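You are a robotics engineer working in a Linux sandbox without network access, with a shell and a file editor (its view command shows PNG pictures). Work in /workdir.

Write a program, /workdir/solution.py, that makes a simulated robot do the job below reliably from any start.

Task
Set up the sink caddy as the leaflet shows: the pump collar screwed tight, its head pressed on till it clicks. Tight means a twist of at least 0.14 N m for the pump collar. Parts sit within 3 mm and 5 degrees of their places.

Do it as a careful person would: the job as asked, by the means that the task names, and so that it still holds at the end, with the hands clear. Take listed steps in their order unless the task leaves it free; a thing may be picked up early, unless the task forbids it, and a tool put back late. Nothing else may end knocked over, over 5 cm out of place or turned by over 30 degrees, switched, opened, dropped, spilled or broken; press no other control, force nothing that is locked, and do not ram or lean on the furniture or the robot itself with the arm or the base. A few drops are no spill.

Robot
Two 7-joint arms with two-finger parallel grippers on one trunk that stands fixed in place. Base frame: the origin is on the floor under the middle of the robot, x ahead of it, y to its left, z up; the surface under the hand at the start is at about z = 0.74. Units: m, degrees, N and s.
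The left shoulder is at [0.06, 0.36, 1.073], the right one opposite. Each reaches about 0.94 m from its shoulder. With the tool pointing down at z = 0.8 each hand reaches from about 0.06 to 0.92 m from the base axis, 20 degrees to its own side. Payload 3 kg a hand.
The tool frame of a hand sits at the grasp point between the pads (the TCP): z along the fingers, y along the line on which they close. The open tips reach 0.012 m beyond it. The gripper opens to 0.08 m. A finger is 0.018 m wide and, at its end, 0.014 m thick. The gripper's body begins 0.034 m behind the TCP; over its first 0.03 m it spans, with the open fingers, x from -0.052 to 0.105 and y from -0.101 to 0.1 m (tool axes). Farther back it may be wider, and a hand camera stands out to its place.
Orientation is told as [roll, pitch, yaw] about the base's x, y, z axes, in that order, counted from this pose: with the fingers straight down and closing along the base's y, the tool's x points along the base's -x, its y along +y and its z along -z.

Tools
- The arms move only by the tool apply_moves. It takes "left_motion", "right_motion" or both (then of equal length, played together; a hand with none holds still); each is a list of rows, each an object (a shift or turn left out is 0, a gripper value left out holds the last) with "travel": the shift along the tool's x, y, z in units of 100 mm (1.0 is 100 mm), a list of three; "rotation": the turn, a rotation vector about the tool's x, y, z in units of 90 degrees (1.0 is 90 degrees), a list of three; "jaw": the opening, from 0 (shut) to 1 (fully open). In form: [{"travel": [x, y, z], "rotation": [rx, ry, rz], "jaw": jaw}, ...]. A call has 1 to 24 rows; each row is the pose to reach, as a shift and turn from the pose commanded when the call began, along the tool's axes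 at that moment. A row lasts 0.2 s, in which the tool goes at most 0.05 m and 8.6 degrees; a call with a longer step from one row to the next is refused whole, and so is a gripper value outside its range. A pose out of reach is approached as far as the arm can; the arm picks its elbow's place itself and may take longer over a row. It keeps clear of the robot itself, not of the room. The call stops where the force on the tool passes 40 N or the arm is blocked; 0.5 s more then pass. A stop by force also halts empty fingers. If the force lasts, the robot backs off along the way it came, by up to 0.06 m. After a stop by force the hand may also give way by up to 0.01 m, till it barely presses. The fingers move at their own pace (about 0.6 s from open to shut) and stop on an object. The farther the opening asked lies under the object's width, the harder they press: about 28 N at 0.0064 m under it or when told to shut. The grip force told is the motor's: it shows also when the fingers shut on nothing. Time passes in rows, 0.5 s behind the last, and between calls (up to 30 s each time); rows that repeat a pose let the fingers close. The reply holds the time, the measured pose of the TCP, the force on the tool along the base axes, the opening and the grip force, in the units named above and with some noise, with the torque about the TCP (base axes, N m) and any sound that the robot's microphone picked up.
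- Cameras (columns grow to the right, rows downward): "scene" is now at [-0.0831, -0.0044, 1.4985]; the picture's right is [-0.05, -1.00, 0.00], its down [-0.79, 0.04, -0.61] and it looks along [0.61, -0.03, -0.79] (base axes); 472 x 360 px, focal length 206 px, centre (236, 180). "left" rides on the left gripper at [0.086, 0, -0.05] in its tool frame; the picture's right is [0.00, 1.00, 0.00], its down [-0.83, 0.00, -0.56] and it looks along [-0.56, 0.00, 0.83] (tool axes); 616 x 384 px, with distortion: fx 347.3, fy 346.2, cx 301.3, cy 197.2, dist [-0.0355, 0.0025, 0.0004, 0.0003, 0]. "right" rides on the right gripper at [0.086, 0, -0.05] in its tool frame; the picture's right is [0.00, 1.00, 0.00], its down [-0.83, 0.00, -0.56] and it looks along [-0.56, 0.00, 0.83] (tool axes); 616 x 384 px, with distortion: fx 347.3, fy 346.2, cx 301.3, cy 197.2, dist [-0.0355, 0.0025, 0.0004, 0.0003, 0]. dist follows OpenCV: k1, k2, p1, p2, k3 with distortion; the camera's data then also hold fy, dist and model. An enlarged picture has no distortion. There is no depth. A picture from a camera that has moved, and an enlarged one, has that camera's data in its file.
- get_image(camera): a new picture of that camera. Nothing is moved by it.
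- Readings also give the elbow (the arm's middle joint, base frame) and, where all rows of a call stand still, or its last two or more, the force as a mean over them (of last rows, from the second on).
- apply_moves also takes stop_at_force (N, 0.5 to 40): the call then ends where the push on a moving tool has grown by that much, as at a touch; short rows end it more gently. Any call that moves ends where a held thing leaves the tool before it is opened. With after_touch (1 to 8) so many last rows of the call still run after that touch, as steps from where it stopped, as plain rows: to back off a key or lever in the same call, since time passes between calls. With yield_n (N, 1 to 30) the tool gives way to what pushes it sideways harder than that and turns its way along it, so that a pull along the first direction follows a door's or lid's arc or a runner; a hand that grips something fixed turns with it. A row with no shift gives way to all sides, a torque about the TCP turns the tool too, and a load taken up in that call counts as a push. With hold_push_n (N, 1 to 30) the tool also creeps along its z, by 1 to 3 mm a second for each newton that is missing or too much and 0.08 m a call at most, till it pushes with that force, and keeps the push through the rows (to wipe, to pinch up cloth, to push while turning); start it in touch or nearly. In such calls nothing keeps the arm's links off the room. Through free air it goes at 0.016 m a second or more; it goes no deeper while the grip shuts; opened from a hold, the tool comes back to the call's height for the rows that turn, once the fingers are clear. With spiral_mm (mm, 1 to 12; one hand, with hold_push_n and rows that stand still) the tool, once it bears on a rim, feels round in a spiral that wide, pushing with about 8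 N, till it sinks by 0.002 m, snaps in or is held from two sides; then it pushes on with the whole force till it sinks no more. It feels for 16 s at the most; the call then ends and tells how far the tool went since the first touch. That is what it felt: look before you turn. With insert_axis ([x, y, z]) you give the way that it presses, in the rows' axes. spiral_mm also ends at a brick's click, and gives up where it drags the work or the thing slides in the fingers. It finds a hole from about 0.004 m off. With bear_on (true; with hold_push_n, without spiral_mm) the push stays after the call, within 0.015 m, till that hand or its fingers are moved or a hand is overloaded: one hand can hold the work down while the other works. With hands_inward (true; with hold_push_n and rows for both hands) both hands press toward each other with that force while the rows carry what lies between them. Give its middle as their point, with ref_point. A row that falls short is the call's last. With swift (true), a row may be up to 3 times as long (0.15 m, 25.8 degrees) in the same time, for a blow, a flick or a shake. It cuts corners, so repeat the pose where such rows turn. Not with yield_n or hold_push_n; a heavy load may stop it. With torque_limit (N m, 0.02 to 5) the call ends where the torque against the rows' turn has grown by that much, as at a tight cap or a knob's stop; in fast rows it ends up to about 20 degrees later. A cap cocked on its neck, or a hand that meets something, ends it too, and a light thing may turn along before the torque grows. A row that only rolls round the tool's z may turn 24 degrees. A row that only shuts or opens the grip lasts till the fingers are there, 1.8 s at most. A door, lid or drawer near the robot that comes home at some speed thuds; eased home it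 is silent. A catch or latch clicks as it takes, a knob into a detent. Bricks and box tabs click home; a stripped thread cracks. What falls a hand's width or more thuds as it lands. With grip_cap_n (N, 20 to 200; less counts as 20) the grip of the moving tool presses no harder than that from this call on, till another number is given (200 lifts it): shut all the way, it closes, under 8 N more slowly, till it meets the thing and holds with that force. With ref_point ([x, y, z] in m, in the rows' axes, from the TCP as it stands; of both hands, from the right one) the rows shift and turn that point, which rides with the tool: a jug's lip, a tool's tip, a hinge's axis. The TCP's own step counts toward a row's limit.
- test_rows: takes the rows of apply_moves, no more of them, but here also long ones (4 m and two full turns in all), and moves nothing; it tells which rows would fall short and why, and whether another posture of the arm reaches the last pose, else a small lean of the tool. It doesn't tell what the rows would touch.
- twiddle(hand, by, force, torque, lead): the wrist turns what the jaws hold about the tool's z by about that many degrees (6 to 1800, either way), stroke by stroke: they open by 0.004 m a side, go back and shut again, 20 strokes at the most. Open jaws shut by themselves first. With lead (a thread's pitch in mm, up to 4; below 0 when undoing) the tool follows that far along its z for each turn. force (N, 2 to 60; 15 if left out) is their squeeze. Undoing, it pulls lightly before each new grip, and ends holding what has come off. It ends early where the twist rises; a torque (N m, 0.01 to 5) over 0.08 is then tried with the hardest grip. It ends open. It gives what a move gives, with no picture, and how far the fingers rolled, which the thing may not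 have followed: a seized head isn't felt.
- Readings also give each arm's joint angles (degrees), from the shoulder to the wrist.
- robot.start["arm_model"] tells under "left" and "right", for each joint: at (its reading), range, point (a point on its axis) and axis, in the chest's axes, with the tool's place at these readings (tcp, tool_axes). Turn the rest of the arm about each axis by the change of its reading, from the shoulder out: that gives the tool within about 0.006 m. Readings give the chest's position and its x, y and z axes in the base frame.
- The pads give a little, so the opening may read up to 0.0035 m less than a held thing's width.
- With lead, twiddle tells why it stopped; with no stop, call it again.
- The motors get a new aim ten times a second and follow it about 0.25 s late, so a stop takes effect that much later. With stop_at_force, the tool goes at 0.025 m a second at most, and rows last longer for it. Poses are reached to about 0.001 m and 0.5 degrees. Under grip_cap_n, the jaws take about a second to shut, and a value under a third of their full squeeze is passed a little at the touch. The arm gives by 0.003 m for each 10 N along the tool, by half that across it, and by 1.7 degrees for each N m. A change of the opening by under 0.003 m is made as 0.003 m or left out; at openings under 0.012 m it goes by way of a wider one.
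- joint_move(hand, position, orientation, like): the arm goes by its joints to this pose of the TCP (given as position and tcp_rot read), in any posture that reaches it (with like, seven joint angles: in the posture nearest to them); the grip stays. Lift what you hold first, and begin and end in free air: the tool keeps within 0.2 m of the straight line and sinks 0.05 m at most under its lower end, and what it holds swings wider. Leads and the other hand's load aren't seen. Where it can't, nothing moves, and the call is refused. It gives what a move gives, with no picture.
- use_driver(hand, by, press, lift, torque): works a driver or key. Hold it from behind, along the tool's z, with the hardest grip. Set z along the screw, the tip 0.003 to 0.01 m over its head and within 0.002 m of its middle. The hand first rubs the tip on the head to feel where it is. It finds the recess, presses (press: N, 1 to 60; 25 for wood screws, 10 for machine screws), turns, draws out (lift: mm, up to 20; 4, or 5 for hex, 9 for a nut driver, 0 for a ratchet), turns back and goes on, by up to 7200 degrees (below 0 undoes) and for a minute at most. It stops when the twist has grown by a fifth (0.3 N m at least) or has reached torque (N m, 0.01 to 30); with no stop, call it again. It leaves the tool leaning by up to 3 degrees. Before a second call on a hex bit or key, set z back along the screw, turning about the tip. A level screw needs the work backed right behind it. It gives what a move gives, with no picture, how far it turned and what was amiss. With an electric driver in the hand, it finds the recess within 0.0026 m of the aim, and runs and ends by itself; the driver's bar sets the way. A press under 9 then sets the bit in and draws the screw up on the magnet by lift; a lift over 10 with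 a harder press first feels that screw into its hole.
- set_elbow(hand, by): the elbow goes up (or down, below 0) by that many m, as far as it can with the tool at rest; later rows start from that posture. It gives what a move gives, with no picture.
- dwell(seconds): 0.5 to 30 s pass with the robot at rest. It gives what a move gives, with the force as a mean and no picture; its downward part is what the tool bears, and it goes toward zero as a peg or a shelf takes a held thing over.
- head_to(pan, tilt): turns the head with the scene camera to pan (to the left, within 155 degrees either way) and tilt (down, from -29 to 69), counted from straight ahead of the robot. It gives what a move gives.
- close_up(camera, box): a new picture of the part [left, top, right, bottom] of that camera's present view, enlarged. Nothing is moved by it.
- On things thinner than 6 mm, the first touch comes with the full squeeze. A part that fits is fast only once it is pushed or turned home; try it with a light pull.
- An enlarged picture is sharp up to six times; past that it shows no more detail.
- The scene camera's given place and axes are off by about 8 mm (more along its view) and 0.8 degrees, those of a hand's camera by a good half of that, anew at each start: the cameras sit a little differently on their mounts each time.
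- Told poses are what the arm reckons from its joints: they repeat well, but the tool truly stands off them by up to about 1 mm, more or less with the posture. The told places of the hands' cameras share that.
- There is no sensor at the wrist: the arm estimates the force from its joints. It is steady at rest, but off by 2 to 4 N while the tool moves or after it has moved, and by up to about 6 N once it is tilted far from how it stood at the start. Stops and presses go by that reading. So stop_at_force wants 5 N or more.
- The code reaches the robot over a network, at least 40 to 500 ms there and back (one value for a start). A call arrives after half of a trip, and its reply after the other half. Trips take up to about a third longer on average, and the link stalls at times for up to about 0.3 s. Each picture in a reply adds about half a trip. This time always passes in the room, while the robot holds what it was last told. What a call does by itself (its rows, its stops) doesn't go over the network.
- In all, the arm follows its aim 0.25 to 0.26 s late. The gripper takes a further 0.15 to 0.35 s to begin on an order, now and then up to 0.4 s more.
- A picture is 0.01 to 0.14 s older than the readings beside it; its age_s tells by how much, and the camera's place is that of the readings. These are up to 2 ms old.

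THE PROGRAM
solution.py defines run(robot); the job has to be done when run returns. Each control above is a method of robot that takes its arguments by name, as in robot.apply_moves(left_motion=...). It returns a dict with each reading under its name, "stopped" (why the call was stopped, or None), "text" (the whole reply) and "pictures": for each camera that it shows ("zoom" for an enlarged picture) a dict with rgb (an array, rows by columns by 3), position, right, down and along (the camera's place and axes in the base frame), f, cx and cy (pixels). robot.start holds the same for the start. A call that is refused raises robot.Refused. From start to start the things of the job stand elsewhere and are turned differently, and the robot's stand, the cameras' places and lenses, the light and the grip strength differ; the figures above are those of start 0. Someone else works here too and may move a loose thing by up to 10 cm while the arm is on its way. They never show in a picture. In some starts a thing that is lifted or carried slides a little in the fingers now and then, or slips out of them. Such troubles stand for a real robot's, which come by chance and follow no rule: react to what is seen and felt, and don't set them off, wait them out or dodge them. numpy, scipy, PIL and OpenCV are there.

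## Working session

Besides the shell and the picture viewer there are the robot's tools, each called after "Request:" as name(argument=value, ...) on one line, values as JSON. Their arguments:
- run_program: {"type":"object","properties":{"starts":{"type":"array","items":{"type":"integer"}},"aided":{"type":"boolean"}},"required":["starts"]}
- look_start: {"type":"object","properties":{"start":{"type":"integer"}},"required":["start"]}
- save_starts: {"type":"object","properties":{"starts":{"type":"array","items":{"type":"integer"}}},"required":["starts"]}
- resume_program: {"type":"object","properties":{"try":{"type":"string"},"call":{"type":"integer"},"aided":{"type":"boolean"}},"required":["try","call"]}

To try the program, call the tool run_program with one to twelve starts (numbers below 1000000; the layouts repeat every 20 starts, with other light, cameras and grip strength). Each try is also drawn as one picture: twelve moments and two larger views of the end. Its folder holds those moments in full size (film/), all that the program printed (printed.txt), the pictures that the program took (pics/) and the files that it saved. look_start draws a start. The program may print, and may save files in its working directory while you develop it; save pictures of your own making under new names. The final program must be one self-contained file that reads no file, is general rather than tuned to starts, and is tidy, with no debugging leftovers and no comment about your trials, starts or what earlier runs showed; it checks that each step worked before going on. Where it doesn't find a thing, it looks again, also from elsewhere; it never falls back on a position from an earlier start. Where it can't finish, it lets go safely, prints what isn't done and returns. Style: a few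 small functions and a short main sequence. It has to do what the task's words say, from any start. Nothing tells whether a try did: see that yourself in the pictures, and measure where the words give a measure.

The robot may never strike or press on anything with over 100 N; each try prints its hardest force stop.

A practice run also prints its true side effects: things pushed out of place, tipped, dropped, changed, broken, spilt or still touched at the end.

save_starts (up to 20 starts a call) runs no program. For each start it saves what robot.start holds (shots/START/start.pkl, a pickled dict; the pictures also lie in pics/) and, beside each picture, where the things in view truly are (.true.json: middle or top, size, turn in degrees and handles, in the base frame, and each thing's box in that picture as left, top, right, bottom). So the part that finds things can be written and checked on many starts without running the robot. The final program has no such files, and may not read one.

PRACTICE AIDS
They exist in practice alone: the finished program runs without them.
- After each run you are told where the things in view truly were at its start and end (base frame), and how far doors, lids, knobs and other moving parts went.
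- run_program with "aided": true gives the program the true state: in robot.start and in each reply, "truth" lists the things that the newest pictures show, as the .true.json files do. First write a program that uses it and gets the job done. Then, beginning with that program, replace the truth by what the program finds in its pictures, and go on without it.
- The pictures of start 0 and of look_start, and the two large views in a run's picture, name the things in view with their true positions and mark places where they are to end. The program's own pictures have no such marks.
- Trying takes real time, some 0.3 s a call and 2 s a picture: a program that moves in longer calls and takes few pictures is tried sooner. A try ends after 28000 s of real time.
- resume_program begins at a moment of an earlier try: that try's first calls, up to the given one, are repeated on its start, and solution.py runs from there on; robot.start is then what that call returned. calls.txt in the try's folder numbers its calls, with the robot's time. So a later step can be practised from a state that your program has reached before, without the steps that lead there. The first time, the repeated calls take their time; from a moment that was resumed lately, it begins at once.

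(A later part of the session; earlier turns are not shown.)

```bash
cd /workdir && cat src/a_geometry.py src/b_models.py src/c_vision.py
```

```text
"""Set up the sink caddy as its leaflet shows.

Every thing is a small solid model.  The models are found in the pictures by colour and outline, and the same models
serve to plan grasps and paths that touch nothing else.  Lengths are in metres (model sizes in mm), angles in degrees.
"""
import warnings
from collections import Counter, namedtuple
from contextlib import contextmanager, suppress
from functools import lru_cache
from itertools import product

import cv2
import numpy as np
from numpy.linalg import inv, norm
from scipy.sparse.csgraph import dijkstra
from scipy.spatial.transform import Rotation

X, Y, Z = np.eye(3)
TABLE_Z = 0.74
RANDOM = np.random.default_rng(0)


class Trouble(Exception):
    """A step did not work."""


class NoWay(Trouble):
    """An arm cannot get where it is wanted."""


class Refusal(Trouble):
    """The robot would not do what it was asked."""


MISHAPS = (Trouble, ArithmeticError, LookupError, ValueError, cv2.error)     # the others may come of a bad picture


def in_batches(size, function, *stacks):
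    """The function of the stacks, worked out for a few of their entries at a time."""
    return np.concatenate([function(*[stack[k:k + size] for stack in stacks]) for k in range(0, max(len(stacks[0]), 1), size)])


# ------------------------------------------------------------------ poses (4 x 4 matrices, or stacks of them)

def pose(place=(0, 0, 0), turn=(0, 0, 0)):
    """The pose with this place and this rotation vector."""
    place, turn = np.broadcast_arrays(np.array(place, float), np.array(turn, float))
    T = np.tile(np.eye(4), place.shape[:-1] + (1, 1))
    T[..., :3, :3] = Rotation.from_rotvec(np.radians(turn).reshape(-1, 3)).as_matrix().reshape(place.shape + (3,))
    T[..., :3, 3] = place
    return T


def turned(axis, angles):
    return pose(turn=np.multiply.outer(angles, axis))


def frame(place, z, y):
    """The pose at this place whose z axis is z and whose y axis is as near to y as can be."""
    z = unit(z)
    x = unit(np.cross(y, z))
    T = pose(np.asarray(place) + 0 * x)
    T[..., :3, :3] = np.stack(np.broadcast_arrays(x, np.cross(z, x), z), -1)
    return T


def circle(count):
    angles = (np.arange(count) + 0.5) * 2 * np.pi / count
    return np.c_[np.cos(angles), np.sin(angles), 0 * angles]


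def unit(v):
    return v / np.maximum(norm(v, axis=-1, keepdims=True), 1e-12)


def turn_of(T):
    R = T[..., :3, :3]
    return Rotation.from_matrix(R.reshape(-1, 3, 3)).as_rotvec(degrees=True).reshape(R.shape[:-1])


def carry(T, points):
    return points @ np.swapaxes(T[..., :3, :3], -1, -2) + T[..., None, :3, 3]


def every(*stacks):
    """All products of one pose from each stack."""
    out = np.eye(4)[None]
    for stack in stacks:
        out = (out[:, None] @ np.reshape(stack, (1, -1, 4, 4))).reshape(-1, 4, 4)
    return out


def between(A, B, shares):
    """Poses on the straight way from A to B."""
    step = inv(A) @ B
    return A @ pose(np.outer(shares, step[:3, 3]), np.outer(shares, turn_of(step)))


def gap(A, B):
    """Distance and angle between two poses."""
    step = inv(A) @ B
    return norm(step[..., :3, 3], axis=-1), norm(turn_of(step), axis=-1)


def lean(T):
    return np.degrees(np.arccos(np.clip(T[..., 2, 2], -1, 1)))


# ------------------------------------------------------------------ solid models

# Colours as log(red / green), log(green / blue) and log brightness, less the table's, and the tolerances of these.
COLOURS = {"white": (-0.11, -0.22, 0.1, 0.06, 0.08, 0.45), "black": (-0.05, -0.2, -1.3, 0.15, 0.2, 0.45),
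           "slate": (-0.14, -0.28, -0.75, 0.06, 0.08, 0.5), "steel": (-0.12, -0.24, -0.1, 0.07, 0.1, 0.6),
           "amber": (0.42, 0.38, -0.85, 0.15, 0.25, 0.5), "pink": (0.42, -0.11, -0.35, 0.12, 0.1, 0.5),
           "maroon": (0.42, -0.17, -0.95, 0.15, 0.1, 0.45), "walnut": (0.11, -0.05, -0.6, 0.07, 0.1, 0.35),
           "wood": (0.09, 0.15, -0.35, 0.06, 0.11, 0.45), "bristle": (-0.03, 0.05, -0.3, 0.05, 0.08, 0.5),
           "paper": (-0.11, -0.24, 0.05, 0.06, 0.08, 0.4), "chrome": (-0.03, -0.08, -0.3, 0.17, 0.28, 0.9),
           "table": (0, 0, 0, 0.05, 0.07, 0.45), None: (9, 9, 9, 1, 1, 1)}
VIEWS = np.array([(np.sqrt(1 - z * z) * np.cos(2.4 * k), np.sqrt(1 - z * z) * np.sin(2.4 * k), z)
                  for k, z in enumerate(np.linspace(-1, 1, 150))], np.float32)


def box(low, high, colour=None, bevel=0.0, at=np.eye(4)):
    low, high = np.array([low, high]) / 1000
    return dict(T=at @ pose((low + high) / 2), half=(high - low) / 2, slope=0.0, round=False,
                bevel=bevel / 1000, colour=colour)


def rod(a, b, radius, colour=None, bevel=0.0, end_radius=None):
    """A cylinder or cone from a to b; a bare number stands for that height on the z axis."""
    a, b = [np.array(p if np.ndim(p) else (0, 0, p)) / 1000 for p in (a, b)]
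    ra, rb, length = radius / 1000, (end_radius or radius) / 1000, norm(b - a)
    return dict(T=frame((a + b) / 2, b - a, (0.3, 0.8, 0.5)), half=np.array([ra + rb, ra + rb, length]) / 2,
                slope=(rb - ra) / length, round=True, bevel=bevel / 1000, colour=colour)


def lathe(profile, colour):
    """Cones along the z axis through these (height, radius) points."""
    return [rod(z0, z1, r0, colour, end_radius=r1) for (z0, r0), (z1, r1) in zip(profile, profile[1:])]


class Shape:
    """Boxes and rods joined, less the cuts, which are open upward.  Pieces without a colour have no outline."""

    def __init__(self, solids, cuts=(), gleams=False):
        self.gleams = gleams        # whether its chrome shows streaks of light along its z axis
        self.pieces, self.solids = list(solids) + list(cuts), len(solids)
        T, half, self.slope, self.round, self.bevel = [
            np.array([p[key] for p in self.pieces], np.float32) for key in ("T", "half", "slope", "round", "bevel")]
        self.into, self.core = inv(T)[:, :3].transpose(1, 0, 2), (half - self.bevel[:, None]).T
        corners = carry(T, half[:, None] * (np.indices((2, 2, 2)).reshape(3, -1).T * 2 - 1))[:self.solids]
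        self.low, self.high = corners.min((0, 1)), corners.max((0, 1))
        self.middle, self.radius = (self.low + self.high) / 2, norm(self.high - self.low) / 2
        self.memo = {}

    def piece_distances(self, points):
        local = self.into[..., :3] @ points.reshape(-1, 3).T.astype(np.float32) + self.into[..., 3:]
        q = np.abs(local) - self.core[..., None]
        k = self.round > 0
        radii = self.core[0, k, None] + self.slope[k, None] * np.clip(local[2, k], -self.core[2, k, None], self.core[2, k, None])
        q[0, k] = np.hypot(local[0, k], local[1, k]) - radii
        q[1, k] = -1
        q[2, self.solids:] = -local[2, self.solids:] - self.core[2, self.solids:, None]
        return np.sqrt((np.maximum(q, 0) ** 2).sum(0)) + np.minimum(q.max(0), 0) - self.bevel[:, None]

    def distance(self, points):
        """Signed distance of points from the surface."""
        def of(some):
            d = self.piece_distances(some)
            return np.maximum(d[:self.solids].min(0), -d[self.solids:].min(0, initial=1))
        return in_batches(20000, of, points.reshape(-1, 3)).reshape(points.shape[:-1])

    def normals(self, points):
        return unit(np.stack([self.distance(points + e) - self.distance(points - e) for e in np.eye(3) * 2e-4], -1))

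    def surface(self, step):
        """Points all over the surface, about a step apart."""
        if step not in self.memo:
            axes = [np.linspace(a - 0.6 * step, b + 0.6 * step, int((b - a) / step) + 3) for a, b in zip(self.low, self.high)]
            points = np.stack(np.meshgrid(*axes), -1).reshape(-1, 3)
            points = points[np.abs(self.distance(points) - 0.45 * step) < 0.6 * step]
            for _ in range(4):
                points = points - self.normals(points) * self.distance(points)[:, None]
            self.memo[step] = points[np.abs(self.distance(points)) < 5e-4].astype(np.float32)
        return self.memo[step]

    def skeleton(self):
        """Points, tangents and radii of the lines round which the outline can run."""
        if "skeleton" not in self.memo:
            step, lines = max(0.0015, self.radius / 50), []
            for piece in filter(lambda piece: piece["colour"], self.pieces):
                T, bevel = piece["T"], piece["bevel"]
                for points, tangents, radii in piece_lines(piece["half"] - bevel, piece["slope"], piece["round"], step):
                    lines.append(np.c_[carry(T, points), (tangents + 0 * points) @ T[:3, :3].T, radii + bevel + 0 * points[:, 0]])
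            lines = np.vstack(lines)
            ring = carry(frame(lines[:, :3], lines[:, 3:6], (0.3, 0.8, 0.5)), circle(24) * 5e-4)
            inside = (self.distance(ring) < 0).mean(1)
            self.memo["skeleton"] = lines[(lines[:, 6] > 0) | (np.abs(inside - 0.5) > 0.07) & (np.abs(inside - 0.5) < 0.45)]
        lines = self.memo["skeleton"]
        return lines[:, :3], lines[:, 3:6], lines[:, 6:]

    def in_line(self, points, eye):
        """Whether the shape comes near any line from a point to the eye."""
        rays = unit(eye - points)
        return (norm(np.cross(self.middle - points, rays), axis=1) < self.radius).any()

    def blocks(self, points, eye, depth=2e-4):
        """Whether the shape stands between each point and the eye."""
        rays = unit(eye - points)
        middle = ((self.middle - points) * rays).sum(1)
        first = np.maximum(middle - self.radius, 0.001)
        last = np.minimum(middle + self.radius, norm(eye - points, axis=1))
        near = (last > first) & (norm(points + middle[:, None] * rays - self.middle, axis=1) < self.radius)
        along = first[near, None] + (last - first)[near, None] * np.linspace(0, 1, 28) ** 2
        hit = np.zeros(len(points), bool)
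        hit[near] = self.distance(points[near, None] + along[..., None] * rays[near, None]).min(1, initial=1) < -depth
        return hit

    def outline(self, eye):
        """Points and tangents of the edges and the silhouette that are seen from the eye."""
        points, tangents, radii = self.skeleton()
        out, thick = unit(np.cross(tangents, eye - points)) * radii, radii[:, 0] > 0
        points, tangents = np.r_[points + out, (points - out)[thick]], np.r_[tangents, tangents[thick]]
        keep = (np.abs(self.distance(points)) < 2e-4) & (norm(np.cross(tangents, unit(eye - points)), axis=1) > 0.3)
        points, tangents = points[keep], tangents[keep]
        keep = ~self.blocks(points, eye)
        return points[keep], tangents[keep]

    def hulls(self):
        """Sets of points that enclose the solid pieces; of a slab that others may lie on, only the sides."""
        corners, rims = np.indices((2, 2, 2)).reshape(3, -1).T * 2 - 1, np.r_[circle(12) + Z, circle(12) - Z]
        for piece in self.pieces[:self.solids]:
            if piece["colour"] == "walnut":
                for side in (X, -X, Y, -Y):
                    face = corners[corners @ side > 0] * piece["half"]
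                    yield carry(piece["T"], np.r_[face + 0.003 * side, face - 0.004 * side])
            else:
                yield carry(piece["T"], (rims if piece["round"] else corners) * (piece["half"] + 0.001 + piece["half"].max() / 50))

    def skin(self):
        """Points of the surface in no order, each with its colour, that colour's tolerance and its normal."""
        if "skin" not in self.memo:
            points = RANDOM.permutation(self.surface(max(0.0015, self.radius / 25)))
            colours = [COLOURS[self.pieces[k]["colour"]] for k in np.abs(self.piece_distances(points)).argmin(0)]
            self.memo["skin"] = np.c_[points, colours, self.normals(points)]
        return self.memo["skin"]

    def templates(self, views):
        """A table with, at least for these VIEWS, samples of the outline (point, tangent) and of the skin."""
        table, skin = self.memo.setdefault("templates", np.zeros((len(VIEWS), 96, 15), np.float32)), self.skin()
        for view in np.unique(views[table[views, 0, -1] == 0]):
            eye = self.middle + 0.45 * VIEWS[view]
            facing = skin[skin[:, 9:] @ VIEWS[view] > RANDOM.uniform(0.2, 1, len(skin))][:250]
            facing = facing[~self.blocks(facing[:, :3], eye)]
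            gleams = facing[np.isclose(facing[:, 3:9], COLOURS["chrome"]).all(1) & (np.abs(facing[:, 11]) < 0.1), :3][:50 * self.gleams]
            lines = np.r_[np.hstack(self.outline(eye)), np.c_[gleams, 0 * gleams + Z]]
            table[view] = np.c_[np.resize(RANDOM.permutation(lines), (96, 6)), np.resize(facing[:, :9], (96, 9))] + 1e-9
        return table


def piece_lines(core, slope, is_round, step):
    """The edges of a box, or the rims and the axis of a rod, as (points, tangents, radii)."""
    def span(half):
        count = int(2 * half / step)
        return (np.arange(count) + 0.5) / max(count, 1) * 2 * half - half

    if is_round:
        yield np.outer(span(core[2]), Z), Z, core[0] + slope * span(core[2])
        for z in (-core[2], core[2]):
            radius = core[0] + slope * z
            spokes = circle(int(2 * np.pi * radius / step) + 6)
            yield spokes * radius + z * Z, np.cross(Z, spokes), 0.0
    else:
        for axis in range(3):
            for signs in ((0, 1, 1), (0, 1, -1), (0, -1, 1), (0, -1, -1)):
                yield np.outer(span(core[axis]), np.eye(3)[axis]) + core * np.roll(signs, axis), np.eye(3)[axis], 0.0



# ------------------------------------------------------------------ the things (origins at the bottom middle)

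PALM = Shape([box((-20, -102, -70), (20, 102, -34), bevel=3), box((-26, -103, -125), (26, 103, -60), bevel=5),
              box((-53, -17, -80), (-20, 17, -43)), box((71, -14, -81), (109, 14, -46), bevel=8),
              rod((25, 0, -93), (85, 0, -68), 8), rod(-150, -100, 45), box((-40, -89, -150), (40, 89, -107), bevel=10)])
FINGER = Shape([box((-9, 0, -8), (9, 14.5, 12)), box((-10, 5, -22), (10, 21, -8)), box((-11, 10, -36), (11, 26, -20))])

TIPS = Shape([box((8, 49.5 * side - 2.25 + 2.25 * side, -6), (9, 49.5 * side + 2.25 + 2.25 * side, 9.5), "white") for side in (-1, 1)]
             + [box((7, 44 * side - 5.5, -6), (8, 44 * side + 5.5, 9.5), "black") for side in (-1, 1)])


@lru_cache
def sponge(thick=1.0, wide=1.0):
    """The scourer, squeezed to these shares of its thickness and width."""
    return Shape([box((a * thick, -34 * wide, 0), (b * thick, 34 * wide, 90), colour, 2.3 * min(thick, wide))
                  for a, b, colour in ((-15, 7.5, "pink"), (7.5, 15, "maroon"))])


SHEET = pose((0, -0.0965, 0), (-30, 0, 0))
RAIL_PATH = [(x * side, 0, z) for side in (-1, 1) for x, z in ((90, 0), (90, 116), (87.3, 126), (80, 133.3), (70, 136))[::-side]]
SHAPES = {
    "mast": Shape([rod((-120, 0, 700), (-120, 0, 1450), 45), rod((-110, 0, 1400), (-110, 0, 1600), 100)]),
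    "hand": Shape(PALM.pieces + [box((-10, -19, -22), (10, 19, 12)), box((-11, -30, -36), (11, 30, -8))]),
    "unseen low": Shape([box((250, -800, 740), (1200, 700, 890))]),
< truncated lines 304-344 >
LOGARITHMS = np.log(np.arange(256, dtype=np.float32) + 15)
OPPONENTS = np.array([(1, -1, 0), (0, 1, -1), (1 / 3, 1 / 3, 1 / 3)], np.float32)


class Slack:
    """A small unknown shift and turn of a pose, with the size to be expected of it."""

    def __init__(self, spread, base=np.eye(4)):
        self.spread, self.offset, self.base, self.T = np.array(spread, float), np.zeros(6), base, base

    def add(self, step):
        self.offset = self.offset + step
        self.T = pose(self.offset[:3], self.offset[3:]) @ self.base


FIXED = (1e-6,) * 6
LOOSE = (0.02, 0.02, 0.02, 20, 20, 20)
LEVEL = (0.02, 0.02, 0.0005, 0.1, 0.1, 20)
MOUNT = (0.01, 0.01, 0.01, 1, 1, 1)
DRIFT = (0.001, 0.001, 0.001, 0.08, 0.08, 0.08)


class Mount(Slack):
    """How a camera sits on its hand, and what the table looks like in it."""
    table_colour = np.zeros(3, np.float32)


class Picture:
    """A picture from a hand's camera, with the solids (shape, pose) of the robot that may hide something in it.

    The hand stands off its told pose by a drift that differs with the arm's posture.
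    """

    def __init__(self, data, tool, mount, drift, screens=()):
        self.data, self.tool, self.mount, self.drift, self.screens = data, tool, mount, drift, list(screens)
        self.focal = np.float32([data["f"], data.get("fy", data["f"])])
        self.centre = np.float32([data["cx"], data["cy"]]) - 0.5
        self.bend = np.float32(data.get("dist", (0, 0)))
        self.size = np.array(data["rgb"].shape[1::-1])
        self.cover(())

    @property
    def camera(self):
        return self.tool @ self.drift.T @ self.mount.T

    def from_hand(self):
        """The same picture with the tool's frame for a world."""
        return Picture(self.data, np.eye(4), self.mount, Slack(FIXED))

    def pixels(self, points):
        seen = carry(inv(self.camera).astype(np.float32), points.reshape(-1, 3).astype(np.float32))
        return self.project(*seen.T).reshape(points.shape[:-1] + (2,))

    def project(self, x, y, z):
        x, y = x / np.maximum(z, 1e-3), y / np.maximum(z, 1e-3)
        square = np.minimum(x * x + y * y, 4)
        bend = 1 + square * (self.bend[0] + self.bend[1] * square)
        return np.stack([x * bend * self.focal[0] + self.centre[0], y * bend * self.focal[1] + self.centre[1]], -1)

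    def shows(self, points, border=3):
        pixels = self.pixels(points)
        return ((pixels > border) & (pixels < self.size - 1 - border)).all(-1)

    def pixel_size(self, point):
        return max(carry(inv(self.camera), point)[0, 2], 0.03) / self.focal[0]

    def blurred(self, sigma):
        return cv2.GaussianBlur(cv2.LUT(self.data["rgb"], LOGARITHMS), (0, 0), max(sigma, 0.7))

    def colours(self, sigma):
        """The picture's colours as in COLOURS."""
        return cv2.transform(self.blurred(sigma), OPPONENTS) - self.mount.table_colour

    def edges(self, sigma):
        """The doubled directions of the edges, spread by sigma."""
        dx, dy = [cv2.Sobel(self.colours(0.7) * np.float32([2.5, 2, 1]), -1, k, 1 - k, scale=1 / 8) for k in (1, 0)]
        xx, yy, xy = [(a * b).sum(2) for a, b in ((dx, dx), (dy, dy), (dx, dy))]
        edges = np.dstack([yy - xx, -2 * xy]) * (self.mask / (xx + yy + 0.05 ** 2))[..., None]
        return cv2.GaussianBlur(edges, (0, 0), sigma) * self.mask[..., None] * np.float32(min(np.hypot(1, sigma / 2), 2.3))

    def cover(self, solids):
        """Leave these solids and the robot out of the features from now on."""
        self.mask, self.layers = np.pad(np.ones(self.size[::-1] - 4, np.uint8), 2), {}
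        for shape, T in self.screens + list(solids):
            for hull in shape.hulls():
                points = carry(T, hull)
                pixels = self.pixels(points[carry(inv(self.camera), points)[:, 2] > 0.01])
                if len(pixels) > 3:
                    cv2.fillConvexPoly(self.mask, cv2.convexHull(pixels.round().astype(np.int32)), 0)

    def features(self, kind, step, pixels):
        """The "edges" or "colours" at these pixels, blurred by step pixels, with the mask as a last channel."""
        if (kind, step) not in self.layers:
            layer = np.dstack([self.edges(step) if kind == "edges" else self.colours(step / 2), self.mask])
            self.layers[kind, step] = np.ascontiguousarray(layer[::step, ::step])
        return sample(self.layers[kind, step], pixels / np.float32(step))

    def hidden(self, points, others=()):
        return ~self.shows(points) | hidden(points, self.camera[:3, 3], self.screens + list(others))


def hidden(points, eye, solids):
    out = np.zeros(len(points), bool)
    for shape, T in solids:
        if shape.in_line(carry(inv(T), points), carry(inv(T), eye)[0]):
            out |= shape.blocks(carry(inv(T), points), carry(inv(T), eye)[0], -0.0008)
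    return out


def sample(layer, pixels):
    values = in_batches(30000, lambda rows: cv2.remap(layer, rows, None, cv2.INTER_LINEAR, borderMode=cv2.BORDER_REPLICATE),
                        pixels.reshape(-1, pixels.shape[-2], 2))
    return values.reshape(pixels.shape[:-1] + (-1,))


# ------------------------------------------------------------------ fitting a model's outline to the edges in pictures

def match_edges(picture, shape, T, reach, others):
    """For the outline's points: their places, the directions across, the offsets to the best edge and its strength."""
    eye = picture.camera[:3, 3]
    points, tangents = shape.outline(carry(inv(T), eye)[0])
    points, tangents = carry(T, points), tangents @ T[:3, :3].T
    seen = ~picture.hidden(points, others)
    if seen.sum() < 8:
        return np.zeros((0, 3)), np.zeros((0, 3)), np.zeros(0), np.zeros(0)
    points, tangents = points[seen], tangents[seen]
    pixel = picture.pixel_size(points.mean(0))
    step, across = max(reach / 8, 0.6 * pixel, 0.00012), unit(np.cross(tangents, points - eye))
    offsets = np.arange(-int(reach / step) - 3, int(reach / step) + 4) * step
    strips = points[:, None, None] + offsets[:, None] * across[:, None, None] \
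        + np.array([-2.5, 0, 2.5])[:, None, None] * step * tangents[:, None, None]
    strips = sample(picture.blurred(0.7 * step / pixel), picture.pixels(strips))
    slopes = strips[:, :, 2:] - strips[:, :, :-2]
    slopes = np.concatenate([slopes, 2 * (slopes - slopes.mean(-1, keepdims=True))], -1)
    sharp = np.maximum(norm(slopes.mean(1), axis=-1) - 0.7 * norm(slopes.std(1), axis=-1), 0)
    left, middle, right, offsets = sharp[:, :-2], sharp[:, 1:-1], sharp[:, 2:], offsets[2:-2]
    strength = middle ** 2 / (middle ** 2 + 0.09 ** 2) * ((middle >= left) & (middle >= right))
    best = np.arange(len(points)), (strength * np.exp(-0.7 * (offsets / offsets[-1]) ** 2)).argmax(1)
    fraction = 0.5 * (right - left)[best] / np.maximum((2 * middle - left - right)[best], 1e-6)
    return points, across, offsets[best[1]] + np.clip(fraction, -0.5, 0.5) * step, strength[best]


class Guess:
    """A model at a pose, the pictures that show it, and how far it may shift and turn about its middle or the given axes."""

    def __init__(self, shape, T, pictures, give=FIXED, axes=None):
        self.shape, self.T, self.pictures, self.slack, self.axes, self.score = shape, T, pictures, Slack(give), axes, 0.0

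    @property
    def pivot(self):
        return pose(carry(self.T, self.shape.middle)[0]) if self.axes is None else self.axes

    def equations(self, slacks, reach, others):
        """For each point of the outline: how the slacks move it, how far off its edge lies and how strong that is."""
        out = [np.zeros((0, 6 * len(slacks) + 2))]
        for picture in self.pictures:
            points, across, offsets, strengths = match_edges(picture, self.shape, self.T, reach, others)
            own, of_camera = levers(self.pivot, points, across), levers(picture.tool, points, -across)
            out.append(np.column_stack([own if slack is self.slack else of_camera * (slack in (picture.mount, picture.drift))
                                        for slack in slacks] + [offsets, strengths]))
        return np.vstack(out)


def adjust(guesses, others=(), reach=0.005, free=None):
    """Move the guesses till their outlines lie on the edges; each one's score tells how much of its outline does.

    The slacks in free (if not given, the drifts of the pictures) are fitted too.
    """
    free = [picture.drift for guess in guesses for picture in guess.pictures] if free is None else free
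    slacks, finest = [guess.slack for guess in guesses] + list(dict.fromkeys(free)), 0.0007
    spread = np.concatenate([slack.spread for slack in slacks])
    for reach in np.r_[reach, np.geomspace(reach, finest, 2 + int(2 * np.log2(reach / finest)))]:
        parts = [guess.equations(slacks, reach, list(others) + [(g.shape, g.T) for g in guesses if g is not guess]) for guess in guesses]
        rows, (offsets, strengths) = np.vstack(parts)[:, :-2], np.vstack(parts)[:, -2:].T
        step, pull = np.zeros(len(spread)), np.concatenate([slack.offset for slack in slacks]) / spread ** 2
        for scale in reach * np.array([0.7, 0.5, 0.35, 0.3]):
            weighted = rows.T * strengths / (1 + ((offsets - rows @ step) / scale) ** 2) ** 2 / (25 * scale ** 2)
            step = np.linalg.solve(weighted @ rows + np.diag(spread ** -2), weighted @ offsets - pull)
        for slack, shift in zip(slacks, step.reshape(-1, 6)):
            slack.add(shift)
        for guess, shift, part in zip(guesses, step.reshape(-1, 6), parts):
            guess.T = guess.pivot @ pose(shift[:3], shift[3:]) @ inv(guess.pivot) @ guess.T
            guess.score = (part[:, -1] * np.exp(-((part[:, -2] - part[:, :-2] @ step) / 0.0008) ** 2)).sum() / (len(part) + 10)
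    return guesses


def fit(shape, T, pictures, others=(), reach=0.005, give=LOOSE, free=None):
    """The pose and the score of a single guess, once it is adjusted."""
    guess, = adjust([Guess(shape, T, pictures, give)], others, reach, free)
    return guess.T, guess.score


def levers(axes, points, directions):
    """How far points move along the directions for each shift along and turn about the axes."""
    directions = directions @ axes[:3, :3]
    return np.c_[directions, np.radians(np.cross(carry(inv(axes), points), directions))]


# ------------------------------------------------------------------ searching for a model in pictures

def agreement(colours, wanted):
    """From 0 to 1, how well colours agree with the wanted ones, which come with their tolerances."""
    wanted = np.float32(wanted)
    misfit = sum(((colours[..., k] - wanted[..., k]) / wanted[..., k + 3]) ** 2 for k in range(3))
    return 1 / (1 + (misfit / 4) ** 2)


def likeness(shape, poses, pictures, blur, count=96):
    """How well the model's outline and colours agree with the pictures, for each of the poses."""
    total, seen = np.zeros(len(poses)), np.zeros(len(poses))
    middles = (poses @ np.r_[shape.middle, 1])[:, :3]
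    for picture in pictures:
        pixel = picture.pixel_size(np.median(middles, 0))
        shown = np.flatnonzero(picture.shows(middles, -shape.radius / pixel / 2))
        if not len(shown):
            continue
        T = (inv(picture.camera) @ poses[shown]).astype(np.float32)[:, :3]
        views = (np.einsum("nij,ni->nj", T[..., :3], T @ np.float32([*shape.middle, 1])) @ VIEWS.T).argmin(1)
        sampled = shape.templates(views)[views, :count].transpose(0, 2, 1)
        (x, y, z), (tx, ty, tz), skin = [(T[..., :3] @ sampled[:, k:k + 3] + T[..., 3:] * (k != 3)).transpose(1, 0, 2) for k in (0, 3, 6)]
        step = 2 ** round(np.log2(max(blur / pixel, 1)))
        edges = picture.features("edges", step, picture.project(x, y, z))
        colours = picture.features("colours", step, picture.project(*skin[..., ::2]))
        u, v = tx * z - x * tz, ty * z - y * tz
        along = (edges[..., 0] * (u * u - v * v) + edges[..., 1] * 2 * u * v) / (u * u + v * v + 1e-9)
        tint = agreement(colours, sampled[:, 9:, ::2].transpose(0, 2, 1)) - 0.5
        total[shown] += along.mean(1) + 0.6 * (colours[..., 3] * tint).mean(1)
        seen[shown] += edges[..., 2].mean(1)
    return total / (seen + 0.5)


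def search(shape, seeds, pictures, settle, doubt, blur, tilt):
    """The best few distinct poses that grow from the seeds; settle sets poses down on what lies under them."""
    first = in_batches(5000, lambda some: likeness(shape, some, pictures, blur, 16), seeds)
    poses = seeds[np.argsort(-first)[:len(seeds) // 8]]
    poses = poses[np.argsort(doubt(poses) - likeness(shape, poses, pictures, blur, 48))[:600]]
    poses = poses[distinct(shape, poses, 60)]
    for size in blur * np.geomspace(1, 0.25, 7):
        shifts = RANDOM.normal(size=(len(poses), 24, 6)) * RANDOM.uniform(0.2, 1.5, (len(poses), 24, 1)) * size
        shifts[:, 0] = 0
        middles = carry(poses, shape.middle[None])
        turns = np.degrees(shifts[..., 3:] / shape.radius) * (1.5 * tilt, 1.5 * tilt, 1.5)
        tries = settle((pose(middles + shifts[..., :3], turns) @ pose(-middles) @ poses[:, None]).reshape(-1, 4, 4))
        scores = (likeness(shape, tries, pictures, size, 64) - doubt(tries)).reshape(len(poses), -1)
        order = np.argsort(-scores.max(1))[:max(6, int(0.65 * len(poses)))]
        poses = tries.reshape(len(poses), -1, 4, 4)[order, scores.argmax(1)[order]]
    return poses[distinct(shape, poses, 3)]


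def search_near(shape, T, pictures, doubt, pivot, bounds, count):
    """The best two distinct poses that T takes if it is shifted along and turned about the pivot's axes within the bounds."""
    def poses_of(shifts):
        return pivot @ pose(shifts[:, :3], shifts[:, 3:]) @ inv(pivot) @ T

    def merits(shifts, blur, samples):
        return in_batches(4000, lambda some: likeness(shape, some, pictures, blur, samples) - doubt(some), poses_of(shifts))

    blur, shifts = min(shape.radius / 14, 0.004), RANDOM.uniform(*bounds, (count, 6))
    shifts = shifts[np.argsort(-merits(shifts, blur, 48))[:40]]
    for size in blur * np.geomspace(1, 0.2, 6):
        steps = RANDOM.normal(size=(len(shifts), 30, 6)) * size * np.repeat([1, np.degrees(1) / shape.radius], 3)
        tries = np.clip(shifts[:, None] + steps * (np.arange(30) > 0)[:, None], *bounds)
        scores = merits(tries.reshape(-1, 6), size, 96).reshape(len(shifts), -1)
        order = np.argsort(-scores.max(1))[:max(8, int(0.7 * len(shifts)))]
        shifts = tries[order, scores.argmax(1)[order]]
    return poses_of(shifts)[distinct(shape, poses_of(shifts), 2)]


def distinct(shape, poses, count):
    """Numbers of the first poses that differ from all before them."""
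    marks, left, out = carry(poses, shape.middle + np.r_[np.eye(3), -np.eye(3)] * (shape.high - shape.low) / 2), np.arange(len(poses)), []
    while len(left) and len(out) < count:
        out.append(left[0])
        left = left[norm(marks[left] - marks[left[0]], axis=-1).max(1) > 0.3 * shape.radius]
    return out
```

```bash
cd /workdir && sed -n 22,64p src/b_models.py && cat src/e_finding.py src/g_looking.py
```

```text
RAIL_PATH = [(x * side, 0, z) for side in (-1, 1) for x, z in ((90, 0), (90, 116), (87.3, 126), (80, 133.3), (70, 136))[::-side]]
SHAPES = {
    "mast": Shape([rod((-120, 0, 700), (-120, 0, 1450), 45), rod((-110, 0, 1400), (-110, 0, 1600), 100)]),
    "hand": Shape(PALM.pieces + [box((-10, -19, -22), (10, 19, 12)), box((-11, -30, -36), (11, 30, -8))]),
    "unseen low": Shape([box((250, -800, 740), (1200, 700, 890))]),
    "unseen high": Shape([box((700, -400, 740), (1200, 300, 1010))]),
    "leaflet": Shape([box((-210, 0, 0), (210, 2, 306), "paper", at=SHEET), box((-208, -20, 0), (208, 95, 110)),
                      box((-208, 2, 20), (208, 30, 300), at=SHEET), box((-208, 30, 0), (208, 95, 250))]),
    "board": Shape([box((-200, -90, 0), (200, 90, 12), "walnut", 1), rod((60, 30, 12), (60, 30, 98), 11.5, "wood")]
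                   + [box((x - 12, 58, 12), (x + 12, 82, 31), "wood") for x in (-170, 10)],
                   [rod((60, 30, 80), (60, 30, 98), 8, "black")] + [rod((x, 70, 12), (x, 70, 31), 4.6, "black") for x in (-170, 10)]),
    "caddy": Shape([box((-125, -65, 0), (125, 65, 34), "slate")],
                   [box((-106, -37, 14), (-54, 15, 34), "slate"), box((-20.3, -56.3, 14), (20.3, 34.3, 34), "slate"),
                    rod((80, -11, 14), (80, -11, 34), 28, "slate")] + [rod((x, 50, 14), (x, 50, 34), 4.55, "slate") for x in (-90, 90)]),
    "bottle": Shape([box((-25, -25, 0), (25, 25, 85), "amber", 4), rod(84, 99, 12, "amber")], [rod(85, 99, 8.7, "black")]),
    "collar": Shape(lathe([(-70.8, 3.1), (-18, 3.1), (-10.3, 7), (1, 7)], "white")
                    + [rod(0, 17.5, 16.5, "black"), rod(17, 29.5, 6.8, "black"), rod(29, 40.2, 4, "black")]),
    "head": Shape([rod(0, 20.5, 12.4, "chrome"), rod(20.5, 22, 12.4, "steel", end_radius=11), box((-3.8, -42.3, 13), (3.8, -10, 20.3), "steel", 1.3)], gleams=True),
    "grid": Shape([box((-19, -44, 0), (19, 44, 5), "white")] + [box((-19, y - 1.5, 0), (19, y + 1.5, 42), "white") for y in (-42.5, 42.5)],
                  [box((-12, y - 2, 1), (12, y + 2, 5), "black") for y in range(-30, 31, 12)]),
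    "scourer": sponge(),
    "cup": Shape([rod(0, 38, 27, "white")], [rod(5, 38, 23.8, "white")]),
    "brush": Shape(lathe([(0, 21.5), (28, 19.5)], "bristle")
                   + lathe([(28, 20), (31, 21.2), (38, 21.3), (43, 11), (56, 15), (68, 14.8), (76, 8.7)], "wood")),
    "rail": Shape([rod(a, b, 4, "chrome") for a, b in zip(RAIL_PATH, RAIL_PATH[1:])]),
}

STANDING, ON_SIDE, UPENDED = [(0, 0, 0)], [(90, 0, 0), (-90, 0, 0), (0, 90, 0), (0, -90, 0)], [(180, 0, 0)]
FURNITURE, UNSEEN = ("caddy", "board", "leaflet"), ("unseen low", "unseen high")

# The colour by which each thing is sought, and the ways it may rest (as rotation vectors; the likelier, the more often).
SOUGHT = {"caddy": ("slate", STANDING), "board": ("walnut", STANDING), "leaflet": ("paper", STANDING),
          "rail": ("chrome", ON_SIDE[:1]), "scourer": ("pink", 3 * STANDING + ON_SIDE), "bottle": ("amber", STANDING + ON_SIDE[:1]),
          "cup": ("white", 3 * STANDING + ON_SIDE[:1] + UPENDED), "grid": ("white", 8 * STANDING + ON_SIDE + UPENDED),
          "brush": ("wood", STANDING + ON_SIDE[:1]), "collar": ("black", ON_SIDE[:1]),
          "head": ("steel", 4 * STANDING + [(9, 90, 9), (9, -90, -9)] + UPENDED)}
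RAIL_STAND = pose((-0.08, 0.07, 0.012))      # where the board holds the rail
RAIL_LEANS = [(angle, 0, 0) for angle in (0, 30, 50, 70, 90, 90, 110, 130)]     # a dropped rail may stand, or lean on something
END_FOR_END = pose((0, 0, 0.136), (180, 0, 0))      # the rail looks much the same with its bar at the other end of its legs


def middle_of(name, T):
    return carry(T, SHAPES[name].middle[None])[..., 0, :]


# ------------------------------------------------------------------ finding things

NEARBY = (-0.02, -0.02, -0.012, -8, -8, -8), (0.02, 0.02, 0.024, 8, 8, 8)     # how far a part may be off a guess


def grid_points(xs, ys, zs):
    return np.stack(np.meshgrid(np.arange(*xs), np.arange(*ys), zs, indexing="ij"), -1).astype(np.float32)


def colour_share(colour, points, pictures):
    """For each point, in how large a share of the pictures that show it it has this colour."""
    total, seen = 0, 0
    for picture in pictures:
        colours = picture.features("colours", 2, picture.pixels(points))
        total, seen = total + colours[..., 3] * agreement(colours, COLOURS[colour]), seen + colours[..., 3]
    return total / (seen + 0.5)


def note_table_colour(picture):
    """Learn from a picture from above what the table looks like in this camera."""
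    points = grid_points((0.42, 0.8, 0.01), (-0.6, 0.5, 0.01), [TABLE_Z]).reshape(-1, 3)
    colours = sample(picture.colours(1), picture.pixels(points[~picture.hidden(points)])[None])[0] + picture.mount.table_colour
    colours = colours[np.abs(colours[:, :2] - (0.19, 0.36)).max(1) < 0.12]
    picture.mount.table_colour = np.median(colours[colours[:, 2] > np.median(colours[:, 2]) - 0.1], 0) - np.float32(0.04 * Z)


def table_edge(pictures, outward, span, along, by_colour):
    """Where, within the span, the table ends in this direction at a straight edge."""
    offsets, slopes, steps = np.arange(*span, 0.002), np.linspace(-0.09, 0.09, 19), np.arange(*along, 0.01)
    way, places = X + Y - np.abs(outward), offsets[:, None, None] + slopes[:, None] * (steps - steps.mean())
    points, total = places[..., None] * np.abs(outward) + steps[:, None] * way + TABLE_Z * Z, 0
    for picture in pictures:
        pixels = picture.pixels(points)
        edges, (u, v) = picture.features("edges", 2, pixels), np.moveaxis(unit(picture.pixels(points + 0.001 * way) - pixels), -1, 0)
        total = total + edges[..., 0] * (u * u - v * v) + edges[..., 1] * 2 * u * v
    if by_colour:
        inside, outside = [colour_share("table", points + step * outward, pictures) for step in (-0.02, 0.02)]
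        total = total * (inside - outside + 0.1)
    return places[np.unravel_index(total.sum(-1).argmax(), places.shape[:2])]


def settler(world, name):
    """A function that sets poses of this thing down on the table, on the board, or on the caddy and into its pockets."""
    points = SHAPES[name].surface(SHAPES[name].radius / 5)
    slabs = [(slab, inv(world.poses[slab]).astype(np.float32)) for slab in ("board", "caddy") if slab in world.poses and name in PARTS]

    def settle(poses):
        placed = carry(poses.astype(np.float32), points)
        heights = placed[..., 2] - TABLE_Z
        for slab, into in slabs:
            local, half = carry(into, placed), SHAPES[slab].pieces[0]["half"]
            over = (np.abs(local[..., 0]) < half[0]) & (np.abs(local[..., 1]) < half[1])
            sunk = slab == "caddy" and SHAPES[slab].distance(local[over] * (X + Y) + 0.024 * Z) > -0.002
            heights[over] -= 2 * half[2] - 0.02 * sunk
        poses[:, 2, 3] -= heights.min(1)
        return poses
    return settle


def seeds_for(world, name, pictures, count=30000):
    """Resting poses of the thing, strewn where the pictures have its colour."""
    shape, (colour, rests) = SHAPES[name], SOUGHT[name]
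    step, rests = max(0.005, shape.radius / 15), rests + RAIL_LEANS * (name == "rail")
    spots = grid_points((world.front, 1.1, step), (-0.8, world.wall, step), TABLE_Z + np.array([0.018, 0.03, 0.045, 0.065, 0.09]))
    spots = spots[remoteness(name, spots[:, :, 0]) < 0.25]
    weights = colour_share(colour, spots, pictures) * (world.distance(spots, UNSEEN + (name,), 0.004) > 0.003)
    weights = (weights.max(1) + 0.02).astype(float) ** 5 * np.exp(-20 * remoteness(name, spots[:, 0]))
    weights *= 1 + 30 * nearness(world, name, spots[:, 0])
    spots = spots[RANDOM.choice(len(spots), count, p=weights / weights.sum()), 0] + RANDOM.uniform(-0.5, 0.5, (count, 3)) * step
    skin = shape.skin()
    marks = RANDOM.choice(skin[np.isclose(skin[:, 3:9], COLOURS[colour]).all(1), :3], count)
    return pose(spots, np.outer(RANDOM.uniform(0, 360, count), Z)) @ pose(turn=rests)[RANDOM.integers(len(rests), size=count)] @ pose(-marks)


def remoteness(name, points):
    """How far points lie outside the arms' working area or, for the leaflet, the ground behind it."""
    return np.maximum(norm(points[..., :2] - ((0.85, 0) if name == "leaflet" else (0.55, 0.1)), axis=-1) - 0.38, 0)


def nearness(world, name, points):
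    """1 for points where the thing was last known to be, falling to 0 away from there."""
    return np.exp(-(norm(points[..., :2] - world.link.traces.get(name, 9 * X)[:2], axis=-1) / 0.12) ** 2)


def askew(name, poses, rests):
    """By what angle the thing at these poses is tipped from the nearest of these ways to rest."""
    ups = every(pose(turn=rests), PARTS[name].turns if name in PARTS else PLAIN)[:, 2, :3]
    return np.degrees(np.arccos((poses[:, 2, :3] @ ups.T).max(1).clip(-1, 1)))


def refine(world, name, T, pictures):
    """Fit a thing that is at rest; a part that nearly stands upright is tried as standing."""
    shape, others = SHAPES[name], world.solids(name)
    if name in FURNITURE:
        return fit(shape, T, pictures, others, 0.008, LEVEL, free=())
    T, score = fit(shape, T, pictures, others, 0.004, (0.004, 0.004, 0.002, 6, 6, 6))
    if lean(T) < 8:
        level = frame(carry(T, shape.middle)[0], Z, T[:3, 1]) @ pose(-shape.middle)
        level = level if name == "rail" else settler(world, name)(level[None])[0]
        if gap(T, level)[0] < 0.005:
            level, level_score = fit(shape, level, pictures, others, 0.002, LEVEL)
            if level_score > score - 0.04:
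                return level, level_score
    return T, score


def is_same(name, A, B):
    """Whether the thing takes up the same space at both poses."""
    return np.abs(SHAPES[name].distance(carry(inv(B) @ A, SHAPES[name].skin()[:300, :3]))).max() < 0.002 + 0.03 * SHAPES[name].radius


def find(world, name, pictures, guesses=()):
    """The likeliest pose of the thing, at or near the guesses or at rest anywhere, and how well its outline fits the pictures."""
    shape, settle, large = SHAPES[name], settler(world, name), name in FURNITURE
    for picture in pictures:
        picture.cover(world.solids(name))

    def doubt(poses):
        middles, points = middle_of(name, poses), carry(poses, shape.skin()[:30, :3])
        overlap = np.maximum(-world.distance(points, UNSEEN + (name,), 0.001) - 0.002, 0).mean(1)
        overhang, near = np.maximum(world.front - middles[:, 0], 0), nearness(world, name, middles)
        tipped = lean(poses) * (name in ("cup", "grid", "head")) * (1 - near) / 1500
        propped = np.clip(askew(name, poses, SOUGHT[name][1]) - 8, 0, 20) * (name != "rail") / 170
        return 200 * (overlap + overhang) + tipped + propped + 1.5 * remoteness(name, middles) - 0.08 * near

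    found = search(shape, in_batches(1000, settle, seeds_for(world, name, pictures)), pictures, settle, doubt,
                   blur=max(0.004, shape.radius / 15), tilt=not large)
    hints = [*guesses, *found, *every(found, END_FOR_END)] if name == "rail" else guesses
    near = [search_near(shape, T, pictures, doubt, pose(middle_of(name, T)), NEARBY, 6000)[0] for T in hints if not large]
    poses, scores = map(np.array, zip(*[refine(world, name, T, pictures) for T in [*found, *guesses, *near]]))
    best = (0.7 * scores + likeness(shape, poses, pictures, 0.003 if large else 0.001) - doubt(poses)).argmax()
    for picture in pictures:
        picture.cover(())
    return poses[best], scores[best]


# ------------------------------------------------------------------ looking

LIKELY, CERTAIN = 0.42, 0.6     # shares of a thing's outline that lie on edges; below the second, other poses are tried


def hand_solids(arm):
    return [(PALM, arm.pose)] + [(FINGER, T) for T in every(arm.pose, OBLONG, pose(Y * arm.width / 2))]


def points_of(name, T, count=200):
    return carry(T, SHAPES[name].skin()[:count, :3]).reshape(-1, 3)


def look(world, arm, *clusters):
    """A picture from the hand's camera, and close-ups of those clusters of points that are small in it."""
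    world.link.call("dwell", seconds=0.5)
    data = world.link.call("get_image", camera=arm.side)["pictures"][arm.side]
    wide = Picture(data, arm.pose, arm.mount, Slack(DRIFT), hand_solids(arm)[1:] + hand_solids(world.other(arm)))
    pictures = [wide]
    for points in clusters:
        pixels = wide.pixels(points[wide.shows(points)])
        half = max(np.ptp(pixels, axis=0) / wide.size * 0.6 + 0.04) * wide.size if 3 * len(pixels) > len(points) else wide.size
        if half[0] < 0.4 * wide.size[0]:
            middle = np.clip((pixels.min(0) + pixels.max(0)) / 2, half, wide.size - half)
            data = world.link.call("close_up", camera=arm.side, box=np.r_[middle - half, middle + half].round().astype(int).tolist())
            pictures.append(Picture(data["pictures"]["zoom"], wide.tool, arm.mount, wide.drift, wide.screens))
    return pictures


def aim(world, arm, eyes, point, costs=0.0, rolls=(0, 180)):
    """Bring the hand's camera to the best of these places, looking at the point."""
    eyes = np.reshape(eyes, (-1, 3))
    down = np.where(np.abs(unit(point - eyes)[:, 2:]) > 0.9, -X, -Z)
    goals = every(frame(eyes, point - eyes, down), turned(Z, np.array(rolls)), inv(arm.mount.T))
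    world.go(arm, goals, np.repeat(np.broadcast_to(costs, len(eyes)), len(rolls)))


def view(world, arm, eye, point, rolls=(0, 180)):
    """A picture of the point from about this place or, if need be, from a little higher and nearer to the robot."""
    eyes = eye + RANDOM.uniform(-0.015, 0.015, 3) * (X + Y) + np.outer((0, 0.04, 0.08), Z - X)
    aim(world, arm, eyes, np.array(point), (0, 1, 2), rolls)
    return look(world, arm)[0]


def watch(world, arm, points, screens, across=(), slant=45):
    """Aim at the points from where most are seen, not edge on, at about this slant and across the lines of sight given."""
    middle = (points.min(0) + points.max(0)) / 2
    ways = np.concatenate([np.cos(up) * circle(16) + np.sin(up) * Z for up in np.radians([20, 35, 50, 70])])
    eyes = middle + ways * (0.24 + norm(np.ptp(points, axis=0)) / 4)
    areas = np.sqrt((ways @ inv(np.cov(points.T) + 1e-6 * np.eye(3)) * ways).sum(1))
    costs = np.abs(np.degrees(np.arcsin(ways[:, 2])) - slant) / 60 + 3 * (1 - areas / areas.max()) ** 3 + RANDOM.uniform(0, 0.3, len(ways))
    costs += [4 * hidden(points, eye, screens + hand_solids(world.other(arm))).mean() for eye in eyes]
    for eye in across:
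        costs += 1.5 * (ways @ unit(eye - middle)) ** 4
    aim(world, arm, np.r_[eyes, eyes + 0.12 * ways], middle, np.r_[costs, costs + 0.5])


def eye_of(arm):
    return (arm.pose @ arm.mount.T)[:3, 3]


def side_views(world, arm, name, points, clusters, count, seen_from=(), slant=25):
    """Pictures of these points of a part from so many sides, as far as the arm can get there."""
    pictures, eyes = [], list(seen_from)
    for _ in range(count):
        with suppress(NoWay):
            watch(world, arm, points, world.solids(name), eyes, slant)
            pictures += look(world, arm, *clusters)
            eyes.append(eye_of(arm))
    return pictures


def park(world, *arms):
    """Take those of the arms that hold nothing out of the way; one may have to wait for the other."""
    for attempt, arm in product(range(2), arms):
        goal = pose((0.3, 0.38, 1.18) if arm.side == "left" else (0.3, -0.5, 1.15)) @ DOWN
        with suppress(() if attempt else NoWay):
            if not arm.load and gap(arm.pose, goal)[0] > 0.01:
                world.go(arm, goal, margin=0)
                arm.parked = arm.joints


def looker(world, y):
    """The arm on this side of the table, or the other one if its hand is full; the one not chosen makes room."""
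    arm = min(world.arms, key=lambda arm: (bool(arm.load), (arm.side == "left") != (y > 0)))
    park(world, world.other(arm))
    return arm


def seat_camera(picture):
    """Learn roughly how the camera sits on the hand from where the open finger tips appear."""
    note_table_colour(picture)
    span = (-0.015, 0.015, 0.0015)
    shifts = grid_points(span, span, np.arange(*span)).reshape(-1, 3)
    picture.mount.add(np.r_[-shifts[likeness(TIPS, pose(shifts), [picture.from_hand()], 0.001).argmax()], 0, 0, 0])
    fit(TIPS, np.eye(4), [picture.from_hand()], (), 0.002, FIXED, [picture.mount])


def calibrate(world, overviews):
    """Find the caddy, and learn from views of it and of the finger tips exactly how the cameras sit."""
    caddy, score = find(world, "caddy", overviews)
    if score < 0.15:
        raise Trouble("the caddy was not found")
    top, pictures = caddy[:3, 3] + 0.017 * Z, []
    for side in (-1, 1):
        arm = looker(world, side)
        for offset, rolls in (((-0.15, 0.08 * side, 0.28), (180,)), ((0, 0.17 * side, 0.3), (-90 * side,)), ((0, 0, 0.36), (0, 30, -30))):
            with suppress(NoWay):
                pictures.append(view(world, arm, top + offset, top, rolls))
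    guess = Guess(SHAPES["caddy"], caddy, pictures, LEVEL)
    adjust([guess], (), 0.01, [Slack(FIXED)])
    for reach in (0.008, 0.003):
        adjust([guess, Guess(TIPS, np.eye(4), [picture.from_hand() for picture in pictures])], (), reach,
               [arm.mount for arm in world.arms] + [picture.drift for picture in pictures])
    if guess.score < 0.35 or len(pictures) < 5:
        raise Trouble("the caddy could not be measured")
    world.note("caddy", guess.T)
    world.unsure.discard("caddy")
    return pictures


def first_look(world):
    """Set up the cameras and find the caddy, the table's near edge and the wall beside it."""
    pictures = [view(world, arm, (0.55, y, 1.22), (0.58, y, TABLE_Z), (180,)) for arm, y in zip(world.arms[::-1], (-0.22, 0.25))]
    for picture in pictures:
        seat_camera(picture)
    pictures += calibrate(world, pictures)
    world.front = table_edge(pictures, -X, (0.15, 0.55), (-0.5, 0.5), True).min() - 0.005
    world.wall = table_edge(pictures, Y, (0.47, 0.8), (0.4, 0.9), False).min() + 0.005
    return pictures


def overview(world):
    """Pictures of the table from above, and one of the leaflet from the front."""
    views = [((world.front + x, world.wall - y, 1.16), (world.front + 0.2, world.wall - y, TABLE_Z))
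             for x, y in ((0.27, 0.26), (0.08, 0.28), (0.08, 0.5), (0.27, 0.48), (0.27, 0.73), (0.08, 0.7))]
    pictures = []
    for eye, point in views + [((0.45, -0.1, 1.22), (0.88, -0.05, 0.83))]:
        with suppress(NoWay):
            pictures.append(view(world, looker(world, eye[1] - world.wall + 0.6), eye, point))
    return pictures


def make_sure(world, name, pictures=()):
    """Measure a thing from close by; in doubt, search those pictures and the given ones for it."""
    for enough in LIKELY - np.array((0, 0.03, 0.06)):
        T = world.poses[name]
        points = points_of(name, T)
        close = side_views(world, looker(world, T[1, 3] + 0.05), name, points, [points], 2, slant=60)
        if close:
            pictures = [*pictures, *close]
            T, score = refine(world, name, T, close)
            world.note(name, T if score > CERTAIN else find(world, name, close if score > LIKELY else pictures, [T])[0])
            if score > enough and is_same(name, T, world.poses[name]):
                world.link.traces[name] = middle_of(name, T)
                return world.unsure.discard(name)
    raise Trouble(f"the {name} was not found")


def look_round(world, name):
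    """Pictures from three sides of the ground where the part was last known to be."""
    ground = world.link.traces[name] * (X + Y) + (TABLE_Z + 0.02) * Z + np.r_[0.02 * circle(8), 0.06 * circle(16)]
    return side_views(world, looker(world, ground[0, 1] + 0.05), name, ground, [], 3, slant=60)


def take_stock(world):
    """Look over the table, and find whatever is not yet known, no longer where it was, or next to such a part."""
    pictures = (first_look(world) if "caddy" not in world.poses else []) + overview(world)
    if len(pictures) < 4:
        raise Trouble("the table could not be looked over")
    loose = [name for name in SOUGHT if name in world.poses and name not in world.placed]
    for name in loose:
        fitted, score = refine(world, name, world.poses[name], pictures)
        if score < 0.3 or not is_same(name, world.poses[name], fitted):
            world.unsure.add(name)
    for lost in sorted(world.unsure & set(PARTS) & set(world.link.traces)):
        pictures += look_round(world, lost)
        world.unsure.update(name for name in loose if name in PARTS and nearness(world, lost, middle_of(name, world.poses[name])) > 0.5)
    sought = [name for name in SOUGHT if name in world.unsure]
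    before = {name: [world.poses.pop(name)] for name in sought if name in PARTS and name in world.poses}
    for name in sought:
        T, score = find(world, name, pictures, likely_poses(world, name) + before.get(name, []))
        if name in FURNITURE and score < 0.25:
            raise Trouble(f"the {name} was not found")
        world.note(name, T)
    world.unsure -= {"board", "leaflet"}
    for name in sorted(world.unsure, key=lambda name: world.poses[name][1, 3]):
        with suppress(Trouble):
            make_sure(world, name, pictures)


def likely_poses(world, name):
    """Where a part may be without resting on anything flat: at its place or, for the rail, in its stand."""
    at_place = [place_of(world, name)] if name in PARTS and PARTS[name].host in ["caddy"] + world.placed else []
    return at_place + ([world.poses["board"] @ RAIL_STAND] if name == "rail" else [])
```

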